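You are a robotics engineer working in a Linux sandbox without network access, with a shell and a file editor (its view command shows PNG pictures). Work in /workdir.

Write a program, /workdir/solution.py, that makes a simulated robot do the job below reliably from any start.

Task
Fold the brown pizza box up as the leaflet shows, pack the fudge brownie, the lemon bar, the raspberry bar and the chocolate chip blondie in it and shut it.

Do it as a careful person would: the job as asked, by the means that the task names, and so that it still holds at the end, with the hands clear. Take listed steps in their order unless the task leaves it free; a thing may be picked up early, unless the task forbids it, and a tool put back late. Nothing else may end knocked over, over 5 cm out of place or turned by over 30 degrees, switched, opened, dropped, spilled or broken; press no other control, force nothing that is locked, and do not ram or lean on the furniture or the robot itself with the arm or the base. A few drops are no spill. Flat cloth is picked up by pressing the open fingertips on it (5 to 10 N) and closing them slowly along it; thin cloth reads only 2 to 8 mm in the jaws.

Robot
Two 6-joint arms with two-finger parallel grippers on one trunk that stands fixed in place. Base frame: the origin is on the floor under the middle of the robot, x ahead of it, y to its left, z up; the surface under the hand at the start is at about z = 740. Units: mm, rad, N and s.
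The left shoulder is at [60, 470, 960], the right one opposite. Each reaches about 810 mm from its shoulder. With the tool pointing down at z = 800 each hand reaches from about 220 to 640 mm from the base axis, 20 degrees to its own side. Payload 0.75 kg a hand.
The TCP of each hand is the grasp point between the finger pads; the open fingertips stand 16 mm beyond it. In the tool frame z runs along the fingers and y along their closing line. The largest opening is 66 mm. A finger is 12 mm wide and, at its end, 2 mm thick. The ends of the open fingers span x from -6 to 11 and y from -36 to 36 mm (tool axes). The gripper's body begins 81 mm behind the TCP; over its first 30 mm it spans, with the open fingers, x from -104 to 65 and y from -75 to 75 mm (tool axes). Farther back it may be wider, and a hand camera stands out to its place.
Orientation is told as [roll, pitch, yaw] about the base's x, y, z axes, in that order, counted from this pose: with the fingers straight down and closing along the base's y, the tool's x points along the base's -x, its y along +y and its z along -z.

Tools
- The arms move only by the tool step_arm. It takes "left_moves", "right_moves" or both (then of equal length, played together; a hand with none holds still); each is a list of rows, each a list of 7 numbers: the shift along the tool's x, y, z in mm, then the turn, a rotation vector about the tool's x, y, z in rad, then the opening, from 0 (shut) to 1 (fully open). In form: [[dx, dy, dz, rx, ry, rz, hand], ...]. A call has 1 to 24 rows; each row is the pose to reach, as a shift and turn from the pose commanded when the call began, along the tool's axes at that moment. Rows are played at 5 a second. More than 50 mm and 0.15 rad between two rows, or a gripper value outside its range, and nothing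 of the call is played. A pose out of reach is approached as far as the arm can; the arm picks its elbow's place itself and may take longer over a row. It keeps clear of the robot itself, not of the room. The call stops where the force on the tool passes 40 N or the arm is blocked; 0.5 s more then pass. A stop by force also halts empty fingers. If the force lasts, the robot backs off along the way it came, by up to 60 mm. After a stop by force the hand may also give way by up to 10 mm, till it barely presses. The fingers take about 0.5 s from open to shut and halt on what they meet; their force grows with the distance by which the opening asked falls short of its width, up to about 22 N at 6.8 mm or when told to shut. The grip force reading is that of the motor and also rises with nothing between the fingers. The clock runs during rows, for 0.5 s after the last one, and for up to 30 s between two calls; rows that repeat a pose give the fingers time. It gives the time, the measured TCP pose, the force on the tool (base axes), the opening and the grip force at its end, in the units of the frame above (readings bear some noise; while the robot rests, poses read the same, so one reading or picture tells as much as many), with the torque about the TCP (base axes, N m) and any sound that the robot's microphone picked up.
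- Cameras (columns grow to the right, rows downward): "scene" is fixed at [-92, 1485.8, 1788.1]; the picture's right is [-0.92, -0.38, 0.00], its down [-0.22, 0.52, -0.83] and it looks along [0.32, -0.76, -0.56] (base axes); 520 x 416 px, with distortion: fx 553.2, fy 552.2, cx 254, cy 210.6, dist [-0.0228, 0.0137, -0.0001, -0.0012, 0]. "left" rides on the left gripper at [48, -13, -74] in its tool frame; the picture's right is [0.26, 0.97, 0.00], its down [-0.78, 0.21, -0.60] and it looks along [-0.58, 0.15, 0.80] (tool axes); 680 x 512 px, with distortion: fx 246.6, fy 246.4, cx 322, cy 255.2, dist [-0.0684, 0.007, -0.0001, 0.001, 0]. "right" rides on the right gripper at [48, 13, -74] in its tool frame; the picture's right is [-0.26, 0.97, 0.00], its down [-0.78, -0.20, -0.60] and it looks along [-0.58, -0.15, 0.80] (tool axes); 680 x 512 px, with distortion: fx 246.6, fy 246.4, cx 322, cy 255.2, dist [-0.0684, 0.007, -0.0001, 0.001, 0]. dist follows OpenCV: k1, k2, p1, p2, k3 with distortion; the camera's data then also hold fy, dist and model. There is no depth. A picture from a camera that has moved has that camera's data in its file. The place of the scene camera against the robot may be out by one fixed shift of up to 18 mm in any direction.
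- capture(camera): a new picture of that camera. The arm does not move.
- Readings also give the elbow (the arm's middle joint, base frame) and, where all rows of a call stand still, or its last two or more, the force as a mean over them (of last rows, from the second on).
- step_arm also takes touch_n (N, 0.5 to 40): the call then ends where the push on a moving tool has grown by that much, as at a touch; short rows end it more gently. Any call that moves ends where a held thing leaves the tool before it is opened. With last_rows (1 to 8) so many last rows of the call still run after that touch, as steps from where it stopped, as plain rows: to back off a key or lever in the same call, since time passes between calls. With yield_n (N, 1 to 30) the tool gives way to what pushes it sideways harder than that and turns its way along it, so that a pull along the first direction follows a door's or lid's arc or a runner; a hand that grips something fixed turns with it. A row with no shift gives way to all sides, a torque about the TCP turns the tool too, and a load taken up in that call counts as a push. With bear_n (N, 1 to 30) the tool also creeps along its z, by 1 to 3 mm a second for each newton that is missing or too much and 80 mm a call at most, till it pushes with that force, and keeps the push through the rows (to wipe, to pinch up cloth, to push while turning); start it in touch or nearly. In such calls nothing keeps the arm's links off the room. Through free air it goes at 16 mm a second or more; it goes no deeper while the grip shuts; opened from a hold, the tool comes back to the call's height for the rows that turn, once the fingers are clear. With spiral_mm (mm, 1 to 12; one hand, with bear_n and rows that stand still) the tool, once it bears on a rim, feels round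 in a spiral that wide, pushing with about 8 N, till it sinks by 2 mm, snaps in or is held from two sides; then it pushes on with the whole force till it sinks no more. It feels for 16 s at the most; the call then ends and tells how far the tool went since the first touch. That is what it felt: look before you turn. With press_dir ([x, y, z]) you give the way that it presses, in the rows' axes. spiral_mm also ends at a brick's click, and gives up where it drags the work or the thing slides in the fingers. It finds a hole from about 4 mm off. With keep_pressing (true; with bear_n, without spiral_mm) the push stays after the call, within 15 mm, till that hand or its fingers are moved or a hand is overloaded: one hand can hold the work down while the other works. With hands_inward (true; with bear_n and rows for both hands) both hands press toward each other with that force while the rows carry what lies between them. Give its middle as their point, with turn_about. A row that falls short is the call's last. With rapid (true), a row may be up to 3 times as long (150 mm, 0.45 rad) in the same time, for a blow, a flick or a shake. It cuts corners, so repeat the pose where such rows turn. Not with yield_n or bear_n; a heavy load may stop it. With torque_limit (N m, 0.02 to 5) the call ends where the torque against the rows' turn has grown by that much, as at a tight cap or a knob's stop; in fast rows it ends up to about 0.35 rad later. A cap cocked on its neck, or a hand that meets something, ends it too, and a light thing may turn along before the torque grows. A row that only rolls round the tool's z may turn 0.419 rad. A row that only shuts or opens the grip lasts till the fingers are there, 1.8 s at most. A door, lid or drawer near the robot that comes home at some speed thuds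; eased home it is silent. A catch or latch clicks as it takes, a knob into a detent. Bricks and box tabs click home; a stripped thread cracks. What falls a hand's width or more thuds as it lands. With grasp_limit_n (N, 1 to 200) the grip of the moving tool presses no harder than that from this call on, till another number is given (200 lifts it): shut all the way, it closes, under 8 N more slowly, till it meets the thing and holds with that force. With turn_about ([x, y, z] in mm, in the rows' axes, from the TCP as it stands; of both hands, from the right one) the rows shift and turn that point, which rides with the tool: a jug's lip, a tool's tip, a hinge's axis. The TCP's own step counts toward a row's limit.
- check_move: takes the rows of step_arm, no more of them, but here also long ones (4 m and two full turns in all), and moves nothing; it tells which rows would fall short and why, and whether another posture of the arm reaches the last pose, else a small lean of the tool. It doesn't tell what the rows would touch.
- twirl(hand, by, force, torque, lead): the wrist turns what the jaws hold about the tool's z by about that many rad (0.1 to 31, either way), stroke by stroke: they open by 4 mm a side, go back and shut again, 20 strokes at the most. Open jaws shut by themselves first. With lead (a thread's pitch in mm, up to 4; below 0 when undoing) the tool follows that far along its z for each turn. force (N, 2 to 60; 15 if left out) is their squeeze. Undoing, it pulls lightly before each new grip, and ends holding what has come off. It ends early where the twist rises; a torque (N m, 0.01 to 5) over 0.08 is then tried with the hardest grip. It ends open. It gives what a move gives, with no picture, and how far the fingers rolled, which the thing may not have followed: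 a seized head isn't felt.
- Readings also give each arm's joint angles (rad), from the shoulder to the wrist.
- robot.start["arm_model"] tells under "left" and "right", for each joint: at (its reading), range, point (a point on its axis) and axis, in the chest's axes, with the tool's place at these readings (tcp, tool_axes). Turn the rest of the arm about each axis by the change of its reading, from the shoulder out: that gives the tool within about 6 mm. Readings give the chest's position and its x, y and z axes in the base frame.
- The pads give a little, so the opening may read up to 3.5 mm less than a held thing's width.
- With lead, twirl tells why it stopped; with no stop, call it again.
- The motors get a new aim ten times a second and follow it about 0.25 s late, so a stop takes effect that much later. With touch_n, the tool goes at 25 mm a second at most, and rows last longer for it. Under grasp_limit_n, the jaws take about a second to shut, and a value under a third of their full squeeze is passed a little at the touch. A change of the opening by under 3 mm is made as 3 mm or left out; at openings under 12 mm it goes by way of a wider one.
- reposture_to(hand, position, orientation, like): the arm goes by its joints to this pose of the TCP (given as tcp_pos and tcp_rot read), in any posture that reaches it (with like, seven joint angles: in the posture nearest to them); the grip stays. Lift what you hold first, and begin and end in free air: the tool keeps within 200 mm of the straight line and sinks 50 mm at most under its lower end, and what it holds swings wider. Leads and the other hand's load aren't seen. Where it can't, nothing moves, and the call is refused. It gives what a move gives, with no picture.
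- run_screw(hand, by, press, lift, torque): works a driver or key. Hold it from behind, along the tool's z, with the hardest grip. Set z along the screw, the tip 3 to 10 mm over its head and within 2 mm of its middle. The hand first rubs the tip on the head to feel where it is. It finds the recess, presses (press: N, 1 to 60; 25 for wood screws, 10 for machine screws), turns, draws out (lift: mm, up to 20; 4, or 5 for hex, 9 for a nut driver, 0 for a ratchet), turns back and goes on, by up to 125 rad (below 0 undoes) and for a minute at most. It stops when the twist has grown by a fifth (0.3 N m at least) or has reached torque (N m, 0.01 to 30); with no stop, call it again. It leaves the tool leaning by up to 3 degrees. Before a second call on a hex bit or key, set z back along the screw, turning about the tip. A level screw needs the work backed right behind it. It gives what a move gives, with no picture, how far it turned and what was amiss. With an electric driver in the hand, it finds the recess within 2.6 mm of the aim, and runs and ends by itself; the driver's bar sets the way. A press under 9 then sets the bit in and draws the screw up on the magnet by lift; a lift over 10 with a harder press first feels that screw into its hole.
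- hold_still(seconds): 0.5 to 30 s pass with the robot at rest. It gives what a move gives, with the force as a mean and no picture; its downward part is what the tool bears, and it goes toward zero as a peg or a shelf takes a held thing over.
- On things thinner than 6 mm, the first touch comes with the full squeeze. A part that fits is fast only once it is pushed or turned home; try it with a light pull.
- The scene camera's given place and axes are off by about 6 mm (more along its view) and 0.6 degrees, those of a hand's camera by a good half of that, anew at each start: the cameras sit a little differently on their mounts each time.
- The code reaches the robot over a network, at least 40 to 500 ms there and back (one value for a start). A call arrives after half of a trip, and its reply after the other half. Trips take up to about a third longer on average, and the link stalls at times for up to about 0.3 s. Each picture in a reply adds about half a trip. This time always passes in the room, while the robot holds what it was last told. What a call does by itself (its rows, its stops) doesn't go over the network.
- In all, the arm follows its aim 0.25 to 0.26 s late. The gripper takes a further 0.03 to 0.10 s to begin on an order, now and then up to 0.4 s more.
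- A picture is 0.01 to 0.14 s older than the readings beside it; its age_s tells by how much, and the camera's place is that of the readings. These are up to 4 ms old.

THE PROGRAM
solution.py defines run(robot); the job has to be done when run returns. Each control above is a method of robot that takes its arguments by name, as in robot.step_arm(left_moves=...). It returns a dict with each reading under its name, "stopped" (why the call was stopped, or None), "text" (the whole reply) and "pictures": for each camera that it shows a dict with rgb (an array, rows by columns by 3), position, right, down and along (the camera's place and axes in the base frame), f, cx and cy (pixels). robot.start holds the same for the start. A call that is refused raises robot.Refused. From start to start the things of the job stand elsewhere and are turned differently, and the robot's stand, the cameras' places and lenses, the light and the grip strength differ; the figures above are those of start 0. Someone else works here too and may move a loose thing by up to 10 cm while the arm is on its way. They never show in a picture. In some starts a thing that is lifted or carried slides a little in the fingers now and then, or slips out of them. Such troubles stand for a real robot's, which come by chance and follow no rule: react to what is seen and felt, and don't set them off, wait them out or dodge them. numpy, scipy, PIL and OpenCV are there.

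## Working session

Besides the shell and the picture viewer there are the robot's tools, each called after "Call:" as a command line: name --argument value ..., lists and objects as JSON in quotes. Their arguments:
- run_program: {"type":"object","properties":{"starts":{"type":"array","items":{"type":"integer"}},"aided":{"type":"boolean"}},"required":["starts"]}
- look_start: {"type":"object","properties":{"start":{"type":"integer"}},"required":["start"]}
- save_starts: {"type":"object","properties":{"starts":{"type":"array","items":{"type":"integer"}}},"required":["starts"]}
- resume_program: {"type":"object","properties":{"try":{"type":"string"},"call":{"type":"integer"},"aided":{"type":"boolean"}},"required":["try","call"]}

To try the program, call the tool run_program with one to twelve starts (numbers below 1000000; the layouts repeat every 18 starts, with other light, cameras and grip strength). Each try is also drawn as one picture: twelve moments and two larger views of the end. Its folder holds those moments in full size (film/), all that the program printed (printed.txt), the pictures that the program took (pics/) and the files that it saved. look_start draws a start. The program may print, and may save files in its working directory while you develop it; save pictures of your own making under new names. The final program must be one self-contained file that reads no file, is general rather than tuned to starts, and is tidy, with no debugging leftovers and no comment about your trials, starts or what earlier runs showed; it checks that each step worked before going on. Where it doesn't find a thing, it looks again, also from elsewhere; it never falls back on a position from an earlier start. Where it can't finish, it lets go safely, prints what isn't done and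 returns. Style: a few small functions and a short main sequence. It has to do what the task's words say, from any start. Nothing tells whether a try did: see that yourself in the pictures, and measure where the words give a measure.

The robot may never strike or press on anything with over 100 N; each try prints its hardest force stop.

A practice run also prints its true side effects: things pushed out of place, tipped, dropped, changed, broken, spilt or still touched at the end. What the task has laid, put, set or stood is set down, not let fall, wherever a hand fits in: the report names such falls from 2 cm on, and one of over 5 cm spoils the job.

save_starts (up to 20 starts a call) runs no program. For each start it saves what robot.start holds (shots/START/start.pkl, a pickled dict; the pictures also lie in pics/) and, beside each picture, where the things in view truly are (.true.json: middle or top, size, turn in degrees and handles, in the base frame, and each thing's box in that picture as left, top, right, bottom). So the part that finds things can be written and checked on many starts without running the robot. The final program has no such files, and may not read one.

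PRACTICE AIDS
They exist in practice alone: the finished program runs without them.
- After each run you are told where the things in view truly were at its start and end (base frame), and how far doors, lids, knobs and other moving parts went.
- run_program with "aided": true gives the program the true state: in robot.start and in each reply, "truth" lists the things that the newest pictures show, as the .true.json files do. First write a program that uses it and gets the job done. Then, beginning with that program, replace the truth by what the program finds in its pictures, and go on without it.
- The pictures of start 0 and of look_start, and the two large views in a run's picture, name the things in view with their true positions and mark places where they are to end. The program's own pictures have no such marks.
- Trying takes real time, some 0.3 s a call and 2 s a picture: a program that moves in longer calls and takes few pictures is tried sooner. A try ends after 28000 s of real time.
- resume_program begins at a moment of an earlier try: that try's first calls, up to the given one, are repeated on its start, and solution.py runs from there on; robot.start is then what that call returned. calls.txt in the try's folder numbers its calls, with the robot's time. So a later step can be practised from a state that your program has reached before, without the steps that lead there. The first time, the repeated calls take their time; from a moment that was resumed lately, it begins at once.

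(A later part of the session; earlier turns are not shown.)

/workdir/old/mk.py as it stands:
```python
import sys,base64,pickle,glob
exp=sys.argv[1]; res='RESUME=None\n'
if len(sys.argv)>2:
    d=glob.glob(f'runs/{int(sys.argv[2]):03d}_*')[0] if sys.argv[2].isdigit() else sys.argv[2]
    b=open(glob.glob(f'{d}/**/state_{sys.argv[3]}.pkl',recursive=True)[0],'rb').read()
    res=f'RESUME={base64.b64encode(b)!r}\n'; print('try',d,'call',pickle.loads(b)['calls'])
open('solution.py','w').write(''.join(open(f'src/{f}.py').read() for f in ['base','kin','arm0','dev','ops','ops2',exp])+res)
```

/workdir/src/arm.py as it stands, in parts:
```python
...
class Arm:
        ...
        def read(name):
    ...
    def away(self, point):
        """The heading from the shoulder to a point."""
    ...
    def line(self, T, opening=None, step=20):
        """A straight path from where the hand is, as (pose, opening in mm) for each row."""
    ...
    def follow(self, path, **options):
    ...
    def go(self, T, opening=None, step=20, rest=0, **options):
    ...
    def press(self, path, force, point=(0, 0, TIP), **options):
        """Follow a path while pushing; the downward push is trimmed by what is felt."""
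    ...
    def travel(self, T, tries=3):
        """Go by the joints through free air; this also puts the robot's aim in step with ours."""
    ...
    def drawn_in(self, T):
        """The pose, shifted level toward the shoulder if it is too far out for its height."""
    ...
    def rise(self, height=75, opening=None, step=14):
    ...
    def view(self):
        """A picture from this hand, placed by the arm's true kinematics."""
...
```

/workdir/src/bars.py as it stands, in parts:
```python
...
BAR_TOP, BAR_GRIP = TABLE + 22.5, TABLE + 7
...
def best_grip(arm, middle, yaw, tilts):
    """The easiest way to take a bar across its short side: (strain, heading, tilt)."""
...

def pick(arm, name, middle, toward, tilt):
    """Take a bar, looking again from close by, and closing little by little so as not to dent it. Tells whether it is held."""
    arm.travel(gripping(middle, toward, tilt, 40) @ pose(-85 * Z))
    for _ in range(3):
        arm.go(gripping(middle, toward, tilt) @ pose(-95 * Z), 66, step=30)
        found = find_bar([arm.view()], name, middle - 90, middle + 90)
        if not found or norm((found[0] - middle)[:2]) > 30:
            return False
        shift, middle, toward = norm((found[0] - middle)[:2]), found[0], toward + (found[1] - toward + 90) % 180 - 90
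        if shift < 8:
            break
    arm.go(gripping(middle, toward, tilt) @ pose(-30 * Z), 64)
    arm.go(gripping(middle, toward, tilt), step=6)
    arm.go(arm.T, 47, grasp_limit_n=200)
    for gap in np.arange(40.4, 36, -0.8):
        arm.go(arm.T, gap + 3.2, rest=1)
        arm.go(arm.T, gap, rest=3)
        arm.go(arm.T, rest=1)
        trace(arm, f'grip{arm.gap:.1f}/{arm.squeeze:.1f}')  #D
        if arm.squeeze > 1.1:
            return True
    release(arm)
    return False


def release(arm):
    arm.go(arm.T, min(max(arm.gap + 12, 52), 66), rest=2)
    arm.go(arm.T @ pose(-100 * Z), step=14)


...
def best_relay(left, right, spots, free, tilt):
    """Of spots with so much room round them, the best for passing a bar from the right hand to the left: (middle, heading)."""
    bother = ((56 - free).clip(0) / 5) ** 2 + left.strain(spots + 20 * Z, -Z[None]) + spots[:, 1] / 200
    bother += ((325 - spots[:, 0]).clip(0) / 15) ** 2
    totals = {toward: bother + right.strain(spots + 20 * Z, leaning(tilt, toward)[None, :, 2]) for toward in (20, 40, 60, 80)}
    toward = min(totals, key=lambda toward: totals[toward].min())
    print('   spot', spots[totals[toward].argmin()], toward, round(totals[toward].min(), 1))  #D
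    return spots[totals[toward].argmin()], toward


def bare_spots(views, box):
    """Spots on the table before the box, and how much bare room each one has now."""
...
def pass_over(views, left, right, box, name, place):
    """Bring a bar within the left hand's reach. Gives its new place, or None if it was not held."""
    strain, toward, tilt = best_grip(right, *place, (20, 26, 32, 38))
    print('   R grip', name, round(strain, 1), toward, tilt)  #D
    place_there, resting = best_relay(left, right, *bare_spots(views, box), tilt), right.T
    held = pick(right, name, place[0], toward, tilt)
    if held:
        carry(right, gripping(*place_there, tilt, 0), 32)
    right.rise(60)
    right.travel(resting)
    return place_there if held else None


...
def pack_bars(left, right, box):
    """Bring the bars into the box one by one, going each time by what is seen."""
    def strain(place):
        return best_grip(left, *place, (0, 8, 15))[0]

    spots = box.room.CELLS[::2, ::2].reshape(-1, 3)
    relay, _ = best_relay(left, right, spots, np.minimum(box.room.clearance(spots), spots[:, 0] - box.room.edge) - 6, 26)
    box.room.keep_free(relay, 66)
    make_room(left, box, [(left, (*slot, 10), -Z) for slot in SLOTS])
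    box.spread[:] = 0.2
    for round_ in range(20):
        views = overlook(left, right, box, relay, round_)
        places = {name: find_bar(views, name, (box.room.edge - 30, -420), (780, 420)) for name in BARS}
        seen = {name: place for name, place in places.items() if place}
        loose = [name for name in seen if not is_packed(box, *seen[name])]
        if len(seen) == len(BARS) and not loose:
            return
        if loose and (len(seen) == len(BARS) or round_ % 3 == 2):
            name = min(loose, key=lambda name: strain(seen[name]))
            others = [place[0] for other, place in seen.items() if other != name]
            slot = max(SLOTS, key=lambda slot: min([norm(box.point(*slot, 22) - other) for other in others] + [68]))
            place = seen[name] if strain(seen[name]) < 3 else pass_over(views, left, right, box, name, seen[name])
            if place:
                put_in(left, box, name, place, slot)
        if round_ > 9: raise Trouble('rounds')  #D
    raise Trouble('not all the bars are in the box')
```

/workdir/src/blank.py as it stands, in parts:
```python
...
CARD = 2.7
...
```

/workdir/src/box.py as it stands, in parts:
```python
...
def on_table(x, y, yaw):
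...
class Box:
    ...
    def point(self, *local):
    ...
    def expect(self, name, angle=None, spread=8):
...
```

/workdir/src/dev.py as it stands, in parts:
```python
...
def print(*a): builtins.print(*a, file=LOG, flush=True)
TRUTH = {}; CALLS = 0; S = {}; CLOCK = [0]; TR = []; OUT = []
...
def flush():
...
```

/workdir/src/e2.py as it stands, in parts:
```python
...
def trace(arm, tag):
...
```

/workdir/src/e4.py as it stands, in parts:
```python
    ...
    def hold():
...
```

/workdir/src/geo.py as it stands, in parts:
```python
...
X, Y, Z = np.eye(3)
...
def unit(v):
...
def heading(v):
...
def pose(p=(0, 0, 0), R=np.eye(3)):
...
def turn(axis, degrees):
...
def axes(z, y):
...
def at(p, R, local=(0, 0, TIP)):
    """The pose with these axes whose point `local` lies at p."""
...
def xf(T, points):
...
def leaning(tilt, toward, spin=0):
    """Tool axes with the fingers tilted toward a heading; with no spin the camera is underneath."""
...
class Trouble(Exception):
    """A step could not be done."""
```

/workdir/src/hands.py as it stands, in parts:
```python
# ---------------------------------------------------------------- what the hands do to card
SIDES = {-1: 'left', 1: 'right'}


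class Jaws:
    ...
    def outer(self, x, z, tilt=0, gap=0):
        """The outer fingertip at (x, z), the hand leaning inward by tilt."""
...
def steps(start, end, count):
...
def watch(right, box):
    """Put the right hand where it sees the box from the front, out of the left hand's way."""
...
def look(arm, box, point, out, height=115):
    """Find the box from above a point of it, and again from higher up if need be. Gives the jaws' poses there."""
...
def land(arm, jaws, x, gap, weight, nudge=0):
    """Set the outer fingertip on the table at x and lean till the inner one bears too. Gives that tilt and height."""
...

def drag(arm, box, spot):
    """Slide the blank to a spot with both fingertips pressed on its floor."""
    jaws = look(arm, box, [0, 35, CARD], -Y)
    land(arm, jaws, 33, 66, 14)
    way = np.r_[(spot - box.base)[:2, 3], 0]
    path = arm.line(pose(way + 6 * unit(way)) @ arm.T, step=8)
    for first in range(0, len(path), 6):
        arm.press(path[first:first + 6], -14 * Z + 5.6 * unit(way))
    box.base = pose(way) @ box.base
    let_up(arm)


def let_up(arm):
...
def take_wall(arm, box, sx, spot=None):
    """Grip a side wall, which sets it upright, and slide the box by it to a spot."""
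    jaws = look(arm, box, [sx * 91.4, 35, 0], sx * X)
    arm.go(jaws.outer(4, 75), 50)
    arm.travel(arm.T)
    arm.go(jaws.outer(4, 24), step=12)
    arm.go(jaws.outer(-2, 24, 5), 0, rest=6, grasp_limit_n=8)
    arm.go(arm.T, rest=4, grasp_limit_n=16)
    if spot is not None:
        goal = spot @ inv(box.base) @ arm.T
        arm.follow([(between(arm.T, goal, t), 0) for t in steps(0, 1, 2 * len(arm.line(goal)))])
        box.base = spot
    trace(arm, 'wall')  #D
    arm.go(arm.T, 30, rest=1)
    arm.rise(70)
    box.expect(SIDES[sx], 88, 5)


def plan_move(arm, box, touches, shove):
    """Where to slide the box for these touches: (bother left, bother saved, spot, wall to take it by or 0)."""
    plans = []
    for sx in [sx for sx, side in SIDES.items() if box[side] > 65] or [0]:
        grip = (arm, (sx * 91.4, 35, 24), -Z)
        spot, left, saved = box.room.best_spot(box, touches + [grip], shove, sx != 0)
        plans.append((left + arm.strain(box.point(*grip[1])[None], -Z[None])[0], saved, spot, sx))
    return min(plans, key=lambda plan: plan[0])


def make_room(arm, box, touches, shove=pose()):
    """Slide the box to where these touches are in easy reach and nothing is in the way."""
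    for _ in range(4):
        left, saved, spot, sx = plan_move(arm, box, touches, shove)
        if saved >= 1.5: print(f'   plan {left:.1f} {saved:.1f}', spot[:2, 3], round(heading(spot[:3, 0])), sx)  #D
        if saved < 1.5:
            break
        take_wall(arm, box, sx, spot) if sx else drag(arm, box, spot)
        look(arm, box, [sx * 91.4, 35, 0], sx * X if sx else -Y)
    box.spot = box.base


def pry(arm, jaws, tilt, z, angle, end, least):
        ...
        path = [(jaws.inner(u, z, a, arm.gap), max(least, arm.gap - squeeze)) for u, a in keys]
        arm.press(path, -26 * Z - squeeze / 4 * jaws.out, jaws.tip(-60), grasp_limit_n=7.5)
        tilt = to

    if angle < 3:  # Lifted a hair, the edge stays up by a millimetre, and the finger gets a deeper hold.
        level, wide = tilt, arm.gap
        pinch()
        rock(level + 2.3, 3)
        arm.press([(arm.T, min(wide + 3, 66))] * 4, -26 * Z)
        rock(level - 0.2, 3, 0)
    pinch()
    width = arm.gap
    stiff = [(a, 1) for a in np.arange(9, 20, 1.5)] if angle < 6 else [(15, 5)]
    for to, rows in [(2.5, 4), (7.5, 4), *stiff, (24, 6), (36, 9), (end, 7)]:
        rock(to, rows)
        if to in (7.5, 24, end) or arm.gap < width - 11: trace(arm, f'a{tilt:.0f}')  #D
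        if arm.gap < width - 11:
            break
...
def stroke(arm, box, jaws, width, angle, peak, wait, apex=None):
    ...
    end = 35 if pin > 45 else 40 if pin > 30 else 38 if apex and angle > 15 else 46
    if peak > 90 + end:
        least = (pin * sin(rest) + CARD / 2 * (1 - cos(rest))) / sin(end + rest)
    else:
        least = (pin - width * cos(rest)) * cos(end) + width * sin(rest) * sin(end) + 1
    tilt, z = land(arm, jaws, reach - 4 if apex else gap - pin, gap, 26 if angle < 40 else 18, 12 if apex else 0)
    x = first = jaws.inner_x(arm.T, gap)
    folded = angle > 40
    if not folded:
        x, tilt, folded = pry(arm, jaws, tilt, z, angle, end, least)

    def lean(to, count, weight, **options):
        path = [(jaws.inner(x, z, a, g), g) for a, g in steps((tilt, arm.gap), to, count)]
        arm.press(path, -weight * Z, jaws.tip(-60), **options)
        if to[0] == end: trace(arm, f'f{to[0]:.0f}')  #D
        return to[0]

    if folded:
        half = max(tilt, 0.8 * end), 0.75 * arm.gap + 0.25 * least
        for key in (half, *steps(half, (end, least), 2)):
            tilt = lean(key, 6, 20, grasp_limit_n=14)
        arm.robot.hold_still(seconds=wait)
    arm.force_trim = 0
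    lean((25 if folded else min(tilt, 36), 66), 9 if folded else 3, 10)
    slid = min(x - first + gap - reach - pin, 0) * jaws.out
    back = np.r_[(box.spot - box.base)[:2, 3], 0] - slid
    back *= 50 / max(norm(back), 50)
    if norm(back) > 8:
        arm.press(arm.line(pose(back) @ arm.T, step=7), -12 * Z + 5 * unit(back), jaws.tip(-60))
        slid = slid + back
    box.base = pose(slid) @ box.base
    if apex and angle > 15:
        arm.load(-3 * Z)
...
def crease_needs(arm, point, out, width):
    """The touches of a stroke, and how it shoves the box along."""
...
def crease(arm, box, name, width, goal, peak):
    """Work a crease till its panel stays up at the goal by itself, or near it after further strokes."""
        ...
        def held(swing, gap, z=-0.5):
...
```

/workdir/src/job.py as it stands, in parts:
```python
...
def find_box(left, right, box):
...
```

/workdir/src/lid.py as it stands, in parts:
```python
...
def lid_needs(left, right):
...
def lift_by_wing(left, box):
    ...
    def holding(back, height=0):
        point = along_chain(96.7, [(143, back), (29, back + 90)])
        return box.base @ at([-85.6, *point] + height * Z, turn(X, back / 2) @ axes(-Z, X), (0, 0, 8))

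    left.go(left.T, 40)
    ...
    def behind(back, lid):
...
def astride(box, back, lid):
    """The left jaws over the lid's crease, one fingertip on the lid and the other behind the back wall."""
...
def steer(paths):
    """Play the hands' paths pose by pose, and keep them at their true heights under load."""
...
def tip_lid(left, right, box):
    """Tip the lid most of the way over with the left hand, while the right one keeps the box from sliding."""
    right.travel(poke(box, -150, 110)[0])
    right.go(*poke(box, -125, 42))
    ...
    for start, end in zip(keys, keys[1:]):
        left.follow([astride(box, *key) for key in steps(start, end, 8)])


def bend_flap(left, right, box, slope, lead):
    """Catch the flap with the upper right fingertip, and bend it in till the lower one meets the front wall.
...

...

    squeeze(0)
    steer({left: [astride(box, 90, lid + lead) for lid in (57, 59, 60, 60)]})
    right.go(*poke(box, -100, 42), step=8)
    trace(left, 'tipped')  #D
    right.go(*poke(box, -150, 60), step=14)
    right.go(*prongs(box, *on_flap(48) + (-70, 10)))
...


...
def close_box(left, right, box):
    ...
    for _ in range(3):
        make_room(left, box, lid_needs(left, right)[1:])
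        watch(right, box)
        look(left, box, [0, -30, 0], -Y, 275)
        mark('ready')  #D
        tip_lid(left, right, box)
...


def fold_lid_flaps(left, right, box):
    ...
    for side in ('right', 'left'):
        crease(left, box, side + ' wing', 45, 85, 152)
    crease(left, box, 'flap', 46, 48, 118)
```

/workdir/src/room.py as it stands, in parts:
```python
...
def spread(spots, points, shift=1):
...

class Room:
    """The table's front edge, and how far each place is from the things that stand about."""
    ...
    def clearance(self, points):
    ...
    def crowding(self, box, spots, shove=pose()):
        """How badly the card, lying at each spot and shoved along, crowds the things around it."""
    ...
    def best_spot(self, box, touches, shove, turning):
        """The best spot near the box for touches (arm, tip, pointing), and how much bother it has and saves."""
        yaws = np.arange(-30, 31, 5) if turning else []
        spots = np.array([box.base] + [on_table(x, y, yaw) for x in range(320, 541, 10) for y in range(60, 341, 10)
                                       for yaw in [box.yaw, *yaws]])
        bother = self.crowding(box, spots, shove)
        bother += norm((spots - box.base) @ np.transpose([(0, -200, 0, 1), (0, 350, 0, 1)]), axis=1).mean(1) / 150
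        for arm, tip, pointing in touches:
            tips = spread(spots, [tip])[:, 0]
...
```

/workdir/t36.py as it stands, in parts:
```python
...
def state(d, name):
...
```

View /workdir/start0/pics/000_scene.png

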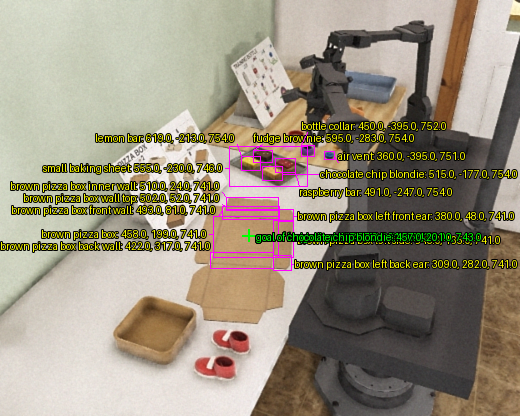

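```bash
cd /workdir && cp -r src src_121 && python - <<'EOF'
import re
def sub(f, a, b):
    s = open(f).read(); assert s.count(a) == 1, (f, a, s.count(a)); open(f, 'w').write(s.replace(a, b))

# 1 grip
sub('src/bars.py', '''def pick(arm, name, middle, toward, tilt):
    """Take a bar, looking again from close by, and closing little by little so as not to dent it. Tells whether it is held."""''',
'''def close_gently(arm):
    """Close on a bar too lightly to dent it, and afresh where that gives no sure hold. Tells whether one is held."""
    for limit in (2.2, 2.2, 2.6, 3):
        arm.go(arm.T, 50, rest=2)
        arm.go(arm.T, 0, rest=4, grasp_limit_n=limit)
        squeeze = 0
        for _ in range(3):
            arm.go(arm.T, rest=1)
            squeeze += arm.squeeze / 3
        trace(arm, f'grip{arm.gap:.1f}/{squeeze:.1f}')  #D
        if arm.gap < 30 or squeeze > 1.4:
            break
    return 30 < arm.gap < 47


def pick(arm, name, middle, toward, tilt):
    """Take a bar, looking again from close by. Tells whether it is held."""''')
sub('src/bars.py', '''    arm.go(arm.T, 47, grasp_limit_n=200)
    for gap in np.arange(40.4, 36, -0.8):
        arm.go(arm.T, gap + 3.2, rest=1)
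        arm.go(arm.T, gap, rest=3)
        arm.go(arm.T, rest=1)
        trace(arm, f'grip{arm.gap:.1f}/{arm.squeeze:.1f}')  #D
        if arm.squeeze > 1.1:
            return True
    release(arm)
    return False
''', '''    held = close_gently(arm)
    if not held:
        release(arm)
    return held
''')
sub('src/bars.py', '''    arm.go(arm.T, min(max(arm.gap + 12, 52), 66), rest=2)
    arm.go(arm.T @ pose(-100 * Z), step=14)
''', '''    arm.go(arm.T, min(max(arm.gap + 12, 52), 66), rest=4)
    arm.go(arm.T @ pose(-100 * Z), step=14, grasp_limit_n=200)
''')
# 2 tilts
sub('src/bars.py', '''the best for passing a bar from the right hand to the left: (middle, heading)."""''', '''the best for passing a bar to the left hand: (bother, middle, heading)."""''')
sub('src/bars.py', '''    print('   spot', spots[totals[toward].argmin()], toward, round(totals[toward].min(), 1))  #D
    return spots[totals[toward].argmin()], toward
''', '''    return totals[toward].min(), spots[totals[toward].argmin()], toward
''')
sub('src/bars.py', '''    strain, toward, tilt = best_grip(right, *place, (20, 26, 32, 38))
    print('   R grip', name, round(strain, 1), toward, tilt)  #D
    place_there, resting = best_relay(left, right, *bare_spots(views, box), tilt), right.T
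''', '''    spots, resting = bare_spots(views, box), right.T
    relays = {tilt: best_relay(left, right, *spots, tilt) for tilt in (0, 8, 14, 20, 26, 32, 38)}
    tilt = min(relays, key=lambda tilt: relays[tilt][0] + best_grip(right, *place, [tilt])[0])
    toward, place_there = best_grip(right, *place, [tilt])[1], relays[tilt][1:]
    print('   R grip', name, round(best_grip(right, *place, [tilt])[0], 1), toward, tilt, relays[tilt])  #D
''')
sub('src/bars.py', '''    relay, _ = best_relay(left, right, spots, np.minimum(box.room.clearance(spots), spots[:, 0] - box.room.edge) - 6, 26)
''', '''    relay = best_relay(left, right, spots, np.minimum(box.room.clearance(spots), spots[:, 0] - box.room.edge) - 6, 26)[1]
''')
# 3 walls and wings
sub('src/hands.py', '''    """Grip a side wall, which sets it upright, and slide the box by it to a spot."""
    jaws = look(arm, box, [sx * 91.4, 35, 0], sx * X)
    arm.go(jaws.outer(4, 75), 50)
    arm.travel(arm.T)
    arm.go(jaws.outer(4, 24), step=12)
    arm.go(jaws.outer(-2, 24, 5), 0, rest=6, grasp_limit_n=8)
''', '''    """Grip a side wall, which sets it upright, and slide the box by it to a spot.

    A loose wall is leant in, since it springs back; a locked one a little out, to leave room for the lid's wing.
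    """
    jaws = look(arm, box, [sx * 91.4, 35, 0], sx * X)
    x, z, tilt = (0.7, 32, -1) if box['front'] > 85 else (-2, 24, 5)
    arm.go(jaws.outer(4, 75), 50)
    arm.travel(arm.T)
    arm.go(jaws.outer(4, z), step=12)
    arm.go(jaws.outer(x, z, tilt), 0, rest=6, grasp_limit_n=8)
''')
sub('src/lid.py', '''        return box.base @ at([-85.6, *point] + height * Z, turn(X, back / 2) @ axes(-Z, X), (0, 0, 8))
''', '''        return box.base @ at([-83, *point] + height * Z, turn(X, back / 2) @ turn(Y, 5) @ axes(-Z, X), (0, 0, 8))
''')
sub('src/lid.py', '''        crease(left, box, side + ' wing', 45, 85, 152)''', '''        crease(left, box, side + ' wing', 45, 88, 162)''')
sub('src/lid.py', '''        make_room(left, box, lid_needs(left, right)[1:])
        watch(right, box)
''', '''        make_room(left, box, lid_needs(left, right)[1:])
        take_wall(left, box, -1)
        watch(right, box)
''')
sub('src/lid.py', '''    steer({left: [astride(box, 90, lid + lead) for lid in (57, 59, 60, 60)]})
''', '''    steer({left: [astride(box, 90, lid + lead) for lid in (57, 59, 60, 60)]})
    if left.force[2] > 18:
        raise Trouble('a wing has come down on a side wall')
''')
# 4 unload before opening
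sub('src/hands.py', '''        arm.press([(arm.T, min(wide + 3, 66))] * 4, -26 * Z)
''', '''        arm.press([(arm.T, arm.opening)] * 3 + [(arm.T, min(wide + 3, 66))] * 4, -15 * Z)
''')
sub('src/hands.py', '''    lean((25 if folded else min(tilt, 36), 66), 9 if folded else 3, 10)
''', '''    if not folded:
        lean((tilt, arm.gap), 3, 13)
    lean((25 if folded else min(tilt, 36), 66), 9 if folded else 6, 10)
''')
# 5 towing
sub('src/hands.py', '''def drag(arm, box, spot):
    """Slide the blank to a spot with both fingertips pressed on its floor."""
    jaws = look(arm, box, [0, 35, CARD], -Y)
    land(arm, jaws, 33, 66, 14)
    way = np.r_[(spot - box.base)[:2, 3], 0]
    path = arm.line(pose(way + 6 * unit(way)) @ arm.T, step=8)
    for first in range(0, len(path), 6):
        arm.press(path[first:first + 6], -14 * Z + 5.6 * unit(way))
    box.base = pose(way) @ box.base
    let_up(arm)
''', '''def towed(base, handle, spot):
    """The poses of the flat blank while one point of it is drawn to its place at a spot and the rest trails behind."""
    start, goal, lever = xf(base, handle), xf(spot, handle), handle - HANDLES[0]
    poses, count = [base], int(norm(goal - start) / 8) + 1
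    for place in steps(start, goal, count):
        R = poses[-1][:3, :3]
        spin = np.cross(R @ lever, goal - start)[2] / count / (lever @ lever + 175 ** 2)
        poses.append(at(place, turn(Z, np.degrees(spin)) @ R, handle))
    return np.array(poses)


def drag(arm, box, spot):
    """Slide the flat blank toward a spot with both fingertips pressed on it: on its floor, or near an end to turn it."""
    def bother(handle):
        poses = towed(box.base, handle, spot)[[0, -1]]
        strain = arm.strain(spread(poses, [handle])[:, 0], -Z[None]).sum()
        return apart(poses[1:], spot)[0] / 20 + box.room.crowding(box, poses[1:])[0] + strain

    handle = min(HANDLES, key=bother) if abs(heading(spot[:3, 0]) - box.yaw) > 1 else HANDLES[0]
    land(arm, look(arm, box, handle, -Y), 33, 66, 14)
    poses, pull = towed(box.base, handle, spot), unit((xf(spot, handle) - box.point(*handle)) * (1, 1, 0))
    path = [(pose(6 * pull) @ T @ inv(box.base) @ arm.T, 66) for T in poses]
    for first in range(0, len(path), 6):
        arm.press(path[first:first + 6], -14 * Z + 5.6 * pull)
    print('   towed', handle, poses[-1][:2, 3], round(heading(poses[-1][:3, 0]), 1))  #D
    box.base = poses[-1]
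    let_up(arm)
''')
sub('src/hands.py', '''SIDES = {-1: 'left', 1: 'right'}
''', '''SIDES = {-1: 'left', 1: 'right'}
HANDLES = np.array([(0, 35, CARD), (55, -150, CARD), (-55, -150, CARD), (105, 230, CARD), (-55, 230, CARD)])
''')
sub('src/hands.py', '''shove, sx != 0)''', '''shove, 0 if sx else 2.5)''')
sub('src/hands.py', '''    for _ in range(4):
        left, saved, spot, sx = plan_move''', '''    for _ in range(6):
        left, saved, spot, sx = plan_move''')
sub('src/room.py', '''        """The best spot near the box for touches (arm, tip, pointing), and how much bother it has and saves."""
        yaws = np.arange(-30, 31, 5) if turning else []
        spots = np.array([box.base] + [on_table(x, y, yaw) for x in range(320, 541, 10) for y in range(60, 341, 10)
                                       for yaw in [box.yaw, *yaws]])
        bother = self.crowding(box, spots, shove)
        bother += norm((spots - box.base) @ np.transpose([(0, -200, 0, 1), (0, 350, 0, 1)]), axis=1).mean(1) / 150
''', '''        """The best spot near the box for touches (arm, tip, pointing), and how much bother it has and saves.
        To turn the box at all adds the bother `turning`."""
        spots = np.array([box.base] + [on_table(x, y, yaw) for x in range(320, 541, 10) for y in range(60, 341, 10)
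                                       for yaw in [box.yaw, *range(-30, 31, 5)]])
        bother = self.crowding(box, spots, shove) + apart(spots, box.base) / 150
        bother += turning * (abs(spots[:, 1, 0] - box.base[1, 0]) > 0.001)
''')
sub('src/room.py', '''class Room:''', '''def apart(spots, base):
    """How far the blank's two ends, lying at each spot, are from where they are at this pose."""
    return norm((spots - base) @ np.transpose([(0, -200, 0, 1), (0, 350, 0, 1)]), axis=1).mean(1)


class Room:''')
EOF
cat t30.py | head -30; cat mk.py; grep -n "def \|^[A-Z]" src/blank.py
```

```text
from offv import *
def arms_of(d,name):
    st=pickle.load(open(f'{d}/state_{name}.pkl','rb')); A=[]
    for dd in st['arms']:
        a=Arm.__new__(Arm); a.__dict__.update(dd); A.append(a)
        for k in ('told','true'): c=Chain.__new__(Chain); c.__dict__.update(dd[k]); setattr(a,k,c)
    A[0].other,A[1].other=A[1],A[0]
    return A
if __name__=='__main__':
    L,R=arms_of('runs/107_start23','raise_lid')
    print(L.true.point[1])
    for p in ((275,-30),(280,-30),(308,-32),(340,-10)):
      for yaw in (16,18,20,22,24):
        pp=np.array([*p,BAR_TOP]); s,tw,tl=best_grip(L,pp,yaw,(0,8,15))
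        T=gripping(pp,tw,tl,40)@pose(-85*Z); q=L.posture(T)
        print(p,round(s,1),tw,tl,T[:3,3],None if q is None else np.degrees(q))
import sys,base64,pickle,glob,os
PARTS=['geo','blank','view','arm','box','survey','room','hands','front','lid','bars','job']
src=''.join(open(f'src/{f}.py').read() for f in PARTS if os.path.exists(f'src/{f}.py'))
if sys.argv[1]=='final':
    open('solution.py','w').write(open('src/head.py').read()+''.join(l for l in src.splitlines(True) if not l.rstrip().endswith('#D')).rstrip()+'\n'); sys.exit()
res='RESUME=None\n'
if len(sys.argv)>2:
    d=glob.glob(f'runs/{int(sys.argv[2]):03d}_*')[0] if sys.argv[2].isdigit() else glob.glob('runs/'+sys.argv[2]+'*')[0]
    b=open(glob.glob(f'{d}/**/state_{sys.argv[3]}.pkl',recursive=True)[0],'rb').read()
    res=f'RESUME={base64.b64encode(b)!r}\n'; print('try',d,'call',pickle.loads(b)['calls'])
open('solution.py','w').write(src+open('src/dev.py').read()+open(f'src/{sys.argv[1]}.py').read()+res)
3:CARD = 2.7
6:def panel_list():
8:    def mirrored(points, sx, sy=1):
12:    def strip(y0, half0, y1, half1):
39:    def __init__(self):
64:    def within(self, xy):
68:    def flat_panel(self, points):
72:    def frames(self, base, angles):
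80:    def hits(self, frames, eye, points):
88:def placed(frames, owner, points, shift=1):
```

```bash
cd /workdir && for d in runs/121_start{21,25,32,34,28,30}; do echo $d; grep -o "s\[g[^]]*\] s\[g[^]]*\] s\[g[^]]*\] s\[g[^]]*\] tipped[^]]*\]" $d/log.txt | cut -c1-200; done; head -20 offv.py; cat > t37.py <<'EOF'
from t36 import *
import builtins
P = builtins.print
seen = set()
for f in sorted(glob.glob('runs/1[02]*/state_find_box.pkl'), key=lambda f: int(f.split('start')[1].split('/')[0]) % 18):
    d = os.path.dirname(f); k = int(d.split('start')[1]) % 18
    if k in seen: continue
    seen.add(k)
    b, (L, R) = state(d, 'find_box'); P(f"{k:2d} ({b.base[0,3]:.0f},{b.base[1,3]:.0f},{b.yaw:.0f}) edge {b.room.edge:.0f}")
    sx = min(SIDES, key=lambda sx: plan_move(L, b, *crease_needs(L, sx * 91.4 * X, sx * X, 53))[0])
    for _ in range(6):
        left, saved, spot, w = plan_move(L, b, *crease_needs(L, sx * 91.4 * X, sx * X, 53))
        if saved < 1.5: P(f'     done sx{sx} {left + saved:.1f}'); break
        def bother(handle):
            poses = towed(b.base, handle, spot)[[0, -1]]
            strain = L.strain(spread(poses, [handle])[:, 0], -Z[None]).sum()
            return apart(poses[1:], spot)[0] / 20, b.room.crowding(b, poses[1:])[0], strain
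        handle = min(HANDLES, key=lambda h: sum(bother(h))) if abs(heading(spot[:3, 0]) - b.yaw) > 1 else HANDLES[0]
        info = np.round(bother(handle), 1)
        b.base = towed(b.base, handle, spot)[-1]
        P(f"     left {left:.1f} saved {saved:.1f} spot ({spot[0,3]:.0f},{spot[1,3]:.0f},{heading(spot[:3,0]):.0f}) by {handle[:2]} {info} -> ({b.base[0,3]:.0f},{b.base[1,3]:.0f},{b.yaw:.0f})")
EOF
python mk.py e1 && timeout 550 python t37.py
```

```text
runs/121_start21
s[g57 F2 li51,lbe90,ba90,rbe90] s[g57 F2 li55] s[g57 F3 ] s[g57 F2 ] tipped[g57 F1 ]
runs/121_start25
s[g57 F3 lbe90,li53,ba90,rbe90] s[g57 F1 li56] s[g57 F2 ] s[g57 F2 ] tipped[g57 F1 ]
runs/121_start32
runs/121_start34
s[g57 F0 lbe90,ba90,rbe90,li56] s[g57 F2 ] s[g57 F1 li59] s[g57 F0 ] tipped[g57 F1 ]
runs/121_start28
runs/121_start30
import pickle,glob,json,time,sys,os
from PIL import Image
for f in ('geo','blank','view','arm','box','survey','room','hands','front','lid','bars'):
    if os.path.exists(f'/workdir/src/{f}.py'): exec(open(f'/workdir/src/{f}.py').read())
np.set_printoptions(precision=1,suppress=True,linewidth=220)
from tools import load,sheet
def draw(v,frames,angles,scale=1.5,reach=3):
    im=cv2.resize(np.clip(v.rgb*210,0,255).astype(np.uint8),None,fx=scale,fy=scale,interpolation=cv2.INTER_CUBIC)
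    i,p,n,o,off,top=v.matches(frames,angles,np.ones(len(BLANK.owner),bool),reach)
    for u,oo,t in zip(v.pixels(p),o,top):
        c=(255,0,0) if t<0.25 else (0,200,0) if oo else (0,80,255)
        cv2.circle(im,tuple((((u+0.5)*scale-0.5)*8).round().astype(int)),12,c,-1,cv2.LINE_AA,3)
    return im
class Fake:
    def __init__(s,n): s.start=pickle.load(open(f'/workdir/shots/{n}/start.pkl','rb'))
def arms(n=0):
    r=Fake(n); L,R=Arm(r,'left'),Arm(r,'right'); L.other,R.other=R,L; return L,R
HAND=np.array([(0,36,16),(0,-36,16),(0,75,-81),(0,-75,-81),(65,0,-70),(-125,30,-105),(-125,-30,-105),(-125,0,-150),(45,0,-200),(-45,0,-200),(0,45,-200),(0,-45,-200)],float)
def look_of(d,n):
    P=pickle.load(open(glob.glob(f'{d}/**/look_{n:04d}.pkl',recursive=True)[0],'rb'))
 0 (457,196,16) edge 204
     left 0.1 saved 6.0 spot (440,190,16) by [ 0. 35.] [0. 0. 0.] -> (440,190,16)
     done sx-1 0.0
 1 (426,279,-5) edge 208
     left 3.3 saved 5.2 spot (400,280,15) by [105. 230.] [0.6 0.  0. ] -> (390,282,13)
     done sx1 0.5
 2 (361,124,1) edge 204
     done sx1 0.1
 3 (511,310,-4) edge 304
     left 0.2 saved 4.1 spot (490,300,-4) by [ 0. 35.] [0. 0. 0.] -> (490,300,-4)
     done sx-1 0.0
 4 (348,160,-21) edge 196
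     left 1.4 saved 50.4 spot (410,200,-21) by [ 0. 35.] [0. 0. 0.] -> (410,200,-21)
     done sx-1 0.9
 5 (339,282,11) edge 212
     done sx1 0.5
 6 (441,94,-19) edge 252
     left 0.6 saved 70.0 spot (420,180,-19) by [ 0. 35.] [0. 0. 0.] -> (420,180,-19)
     done sx-1 0.0
 7 (464,197,-18) edge 308
     left 1.6 saved 66.9 spot (320,120,-18) by [ 0. 35.] [0. 0. 0.] -> (320,120,-18)
     done sx1 0.5
 8 (337,159,12) edge 204
     done sx1 0.0
 9 (460,211,9) edge 256
     done sx-1 0.7
10 (410,229,-10) edge 204
     left 0.1 saved 2.4 spot (430,230,-10) by [ 0. 35.] [0. 0. 0.] -> (430,230,-10)
     done sx-1 0.0
11 (401,149,-17) edge 260
     left 0.3 saved 22.7 spot (430,190,-17) by [ 0. 35.] [0. 0. 0.] -> (430,190,-17)
     done sx-1 0.0
12 (514,284,-3) edge 260
     left 0.2 saved 5.9 spot (490,290,-3) by [ 0. 35.] [0. 0. 0.] -> (490,290,-3)
     done sx-1 0.0
13 (357,304,-27) edge 200
     left 4.1 saved 15.1 spot (370,310,25) by [105. 230.] [5. 0. 0.] -> (287,323,6)
     left 43.9 saved 40.0 spot (340,290,6) by [ 0. 35.] [ 0.   0.5 41.5] -> (340,290,6)
     done sx1 2.3
14 (393,294,-14) edge 200
     left 3.7 saved 10.0 spot (430,310,20) by [105. 230.] [3.8 0.  0. ] -> (367,323,5)
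     left 2.5 saved 1.6 spot (340,300,5) by [ 0. 35.] [0. 0. 0.] -> (340,300,5)
     done sx1 2.2
15 (376,134,34) edge 196
     left 0.2 saved 7.3 spot (390,150,34) by [ 0. 35.] [0. 0. 0.] -> (390,150,34)
     done sx1 0.0
16 (406,156,25) edge 208
     done sx1 0.0
17 (566,301,-0) edge 308
     left 0.5 saved 73.6 spot (490,290,-0) by [ 0. 35.] [0. 0. 0.] -> (490,290,-0)
     done sx-1 0.0
```

```bash
cd /workdir && python - <<'EOF'
def sub(f, a, b):
    s = open(f).read(); assert s.count(a) == 1, (f, a, s.count(a)); open(f, 'w').write(s.replace(a, b))
sub('src/hands.py', "[(0, 35, CARD), (55, -150, CARD)", "[(0, 35, CARD), (70, 35, CARD), (55, -150, CARD)")
sub('src/hands.py', "    handle = min(HANDLES, key=bother) if abs(heading(spot[:3, 0]) - box.yaw) > 1 else HANDLES[0]\n", "    handle = min(HANDLES, key=lambda handle: bother(handle) + handle[0].astype(bool))\n")
sub('src/hands.py', "    handle = min(HANDLES, key=lambda handle: bother(handle) + handle[0].astype(bool))\n", "    handle = min(HANDLES, key=bother)\n")
sub('src/hands.py', "box.room.crowding(box, poses[1:])[0] + strain", "box.room.crowding(box, poses[1:])[0] + strain + (handle[0] != 0)")
sub('t37.py', "handle = min(HANDLES, key=lambda h: sum(bother(h))) if abs(heading(spot[:3, 0]) - b.yaw) > 1 else HANDLES[0]", "handle = min(HANDLES, key=lambda h: sum(bother(h)) + (h[0] != 0))")
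EOF
timeout 550 python t37.py | grep -v "done"; for d in runs/121_start{32,28,30}; do echo $d; grep -B3 "tipped" $d/log.txt | cut -c1-300 | head -8; done
```

```text
 0 (457,196,16) edge 204
     left 0.1 saved 6.0 spot (440,190,16) by [ 0. 35.] [0. 0. 0.] -> (440,190,16)
 1 (426,279,-5) edge 208
     left 3.3 saved 5.2 spot (400,280,15) by [105. 230.] [0.6 0.  0. ] -> (390,282,13)
 2 (361,124,1) edge 204
 3 (511,310,-4) edge 304
     left 0.2 saved 4.1 spot (490,300,-4) by [ 0. 35.] [0. 0. 0.] -> (490,300,-4)
 4 (348,160,-21) edge 196
     left 1.4 saved 50.4 spot (410,200,-21) by [ 0. 35.] [0. 0. 0.] -> (410,200,-21)
 5 (339,282,11) edge 212
 6 (441,94,-19) edge 252
     left 0.6 saved 70.0 spot (420,180,-19) by [ 0. 35.] [0. 0. 0.] -> (420,180,-19)
 7 (464,197,-18) edge 308
     left 1.6 saved 66.9 spot (320,120,-18) by [ 0. 35.] [0. 0. 0.] -> (320,120,-18)
 8 (337,159,12) edge 204
 9 (460,211,9) edge 256
10 (410,229,-10) edge 204
     left 0.1 saved 2.4 spot (430,230,-10) by [ 0. 35.] [0. 0. 0.] -> (430,230,-10)
11 (401,149,-17) edge 260
     left 0.3 saved 22.7 spot (430,190,-17) by [ 0. 35.] [0. 0. 0.] -> (430,190,-17)
12 (514,284,-3) edge 260
     left 0.2 saved 5.9 spot (490,290,-3) by [ 0. 35.] [0. 0. 0.] -> (490,290,-3)
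13 (357,304,-27) edge 200
     left 4.1 saved 15.1 spot (370,310,25) by [105. 230.] [5. 0. 0.] -> (287,323,6)
     left 43.9 saved 40.0 spot (340,290,6) by [70. 35.] [1.  0.1 0.1] -> (337,295,2)
14 (393,294,-14) edge 200
     left 3.7 saved 10.0 spot (430,310,20) by [105. 230.] [3.8 0.  0. ] -> (367,323,5)
     left 2.5 saved 1.6 spot (340,300,5) by [ 0. 35.] [0. 0. 0.] -> (340,300,5)
15 (376,134,34) edge 196
     left 0.2 saved 7.3 spot (390,150,34) by [ 0. 35.] [0. 0. 0.] -> (390,150,34)
16 (406,156,25) edge 208
17 (566,301,-0) edge 308
     left 0.5 saved 73.6 spot (490,290,-0) by [ 0. 35.] [0. 0. 0.] -> (490,290,-0)
runs/121_start32
1322 2019s  [493 180] -9 sh0.76 err [ 0.8 -0.5] 0.3 to90(79) in90(100) ba43(36) li8(16) fl63(59) le93
== mark ready 1322 2019s
    [(296, (90, 69, 105)), (294, (90, 70, 105)), (294, (90, 68, 105)), (290, (90, 69, 55)), (290, (90, 67, 105)), (289, (90, 68, 55)), (287, (90, 67, 55))]
     s<2,-4,0,0>[g58 F2 ba90,li46,lbe90,rbe90] s[g58 F3 li49] s[g58 F4 li52] s[g58 F4 ] tipped[g58 F4 ] caught[g66 F2 li68,fl64] s[g58 F1 fl70] s[g58 F1 fl77] s[g58 F0 fl80] s[g58 F-0 fl83] bent[g54 F2 ] s[g58 F1 fl100] s[g58 F3 ba89,li70,fl109] s[g59 F1 fl111] in[g57 F3 ] s[g58 F-0 li72] s[g58 F2 ]
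runs/121_start28
    [(308, (90, 54, 55)), (300, (90, 55, 55)), (296, (90, 54, 105)), (291, (90, 55, 105)), (289, (90, 56, 55)), (285, (90, 56, 105)), (280, (90, 57, 105))]
    [(278, (90, 54, 55)), (269, (90, 54, 105)), (266, (90, 55, 55)), (264, (90, 55, 105)), (258, (90, 56, 105)), (258, (90, 56, 55)), (253, (90, 57, 105))]
    [(265, (90, 54, 55)), (260, (90, 54, 105)), (255, (90, 55, 105)), (255, (90, 55, 55)), (249, (90, 56, 105)), (249, (90, 56, 55)), (244, (90, 57, 105))]
     s<5,-4,-1,0>[g57 F12 li39,ba91,lbe91,rbe91] s[g58 F22 lbe93,rbe93] s[g58 F28 lbe95,rbe95] s[g58 F26 lbe99,rbe99] tipped[g58 F26 lbe101,rbe101] caught<1,-4,0,0>[g66 F1 ] s[g58 F20 ] s[g58 F20 ] s[g59 F26 ] s[g59 F28 ] bent[g54 F3 ] s[g58 F28 lbe104,rbe104] s[g58 F32 lbe108,rbe107] s[g58 F31 lbe1
--
    [(309, (90, 54, 55)), (302, (90, 55, 55)), (296, (90, 54, 105)), (291, (90, 56, 55)), (291, (90, 55, 105)), (286, (90, 56, 105)), (280, (90, 57, 105))]
    [(286, (90, 54, 55)), (278, (90, 55, 55)), (274, (90, 54, 105)), (269, (90, 55, 105)), (267, (90, 56, 55)), (264, (90, 56, 105)), (259, (90, 57, 105))]
    [(197, (90, 54, 105)), (197, (90, 54, 55)), (192, (90, 55, 105)), (192, (90, 55, 55)), (186, (90, 56, 105)), (186, (90, 56, 55)), (180, (90, 57, 105))]
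runs/121_start30
1320 2557s  [415 220] -5 sh0.87 err [ 1.6 -0.1] 0.5 to90(81) in90(98) fl65(61) le90
1325 2566s  [415 220] -5 sh0.82 err [1.7 0.4] 0.6 to90(81) in90(98) fl65(61) le91
== mark ready 1325 2566s
     s<3,-2,0,0>[g57 F15 ba91,lbe92,rbe91,li39] s[g58 F25 lbe94,rbe94] s[g59 F33 lbe99,rbe99] s[g59 F31 lbe103,rbe103] tipped[g59 F32 lbe105,rbe105] caught<2,-4,1,0>[g66 F1 lw85] s[g58 F22 ] s[g59 F28 ] s<1,-3,0,0>[g59 F30 ] s[g59 F31 ] bent[g54 F2 ] s[g59 F33 ]
--
   ! 1356 ['stopped in row 2 (left hand): the force on the tool passed its limit at 41 N ; ']
     s<0,-5,0,0>[g60 F2 lbe90,rbe90]
   ! 1357 ['stopped in row 2 (left hand): the force on the tool passed its limit at 42 N ; ']
```

```bash
cd /workdir && python - <<'EOF'
def sub(f, a, b):
    s = open(f).read(); assert s.count(a) == 1, (f, a, s.count(a)); open(f, 'w').write(s.replace(a, b))
sub('src/lid.py', "left.force[2] > 18:\n        raise Trouble('a wing", "left.force[2] > 15:\n        raise Trouble('a wing")
sub('src/lid.py', '''        left.follow([astride(box, *key) for key in steps(start, end, 8)])
''', '''        left.follow([astride(box, *key) for key in steps(start, end, 8)])
    box.expect('back', 46, 12)
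    box.expect('lid', 24, 12)
''')
EOF
cat > src/e5.py <<'EOF'
PATIENCE = 1
def where(name):
    t = TRUTH[name]; return xf(inv(S['gauge']), np.array(t['centre'], float)) * (1, 1, 0) + BAR_TOP * Z, t['yaw'] + 90
def main():
    find_box(L, R, box)
    sx = min(SIDES, key=lambda sx: plan_move(L, box, *crease_needs(L, sx * 91.4 * X, sx * X, 53))[0])
    make_room(L, box, *crease_needs(L, sx * 91.4 * X, sx * X, 53))
    for name, count in (('raspberry bar', 5), ('fudge brownie', 2), ('lemon bar', 1), ('chocolate chip blondie', 1)):
        R.travel(R.drawn_in(at((500, -140, 1000), leaning(32, R.away(np.array((500, -140, 1000))), 160)))); R.go(R.T, 66, grasp_limit_n=200); R.view()
        for _ in range(count):
            middle, yaw = where(name); strain, toward, tilt = best_grip(R, middle, yaw, (0, 8, 14, 20, 26, 32, 38))
            if pick(R, name, middle, toward, tilt):
                T = R.T; R.go(pose(32 * Z) @ T, step=10); R.go(pose(32 * Z + 30 * Y) @ T, step=18); R.view(); TR.append(f"up{TRUTH[name]['centre'][2]:.0f}/{R.squeeze:.1f}")
                R.go(pose(32 * Z) @ T, step=18); R.go(pose(6 * Z) @ T, step=10); R.go(T, step=3); release(R); TR.append(f'rel{R.gap:.0f}')
            flush()
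        R.rise(60)
EOF
python mk.py e5 && echo ok
```

```text
ok
```

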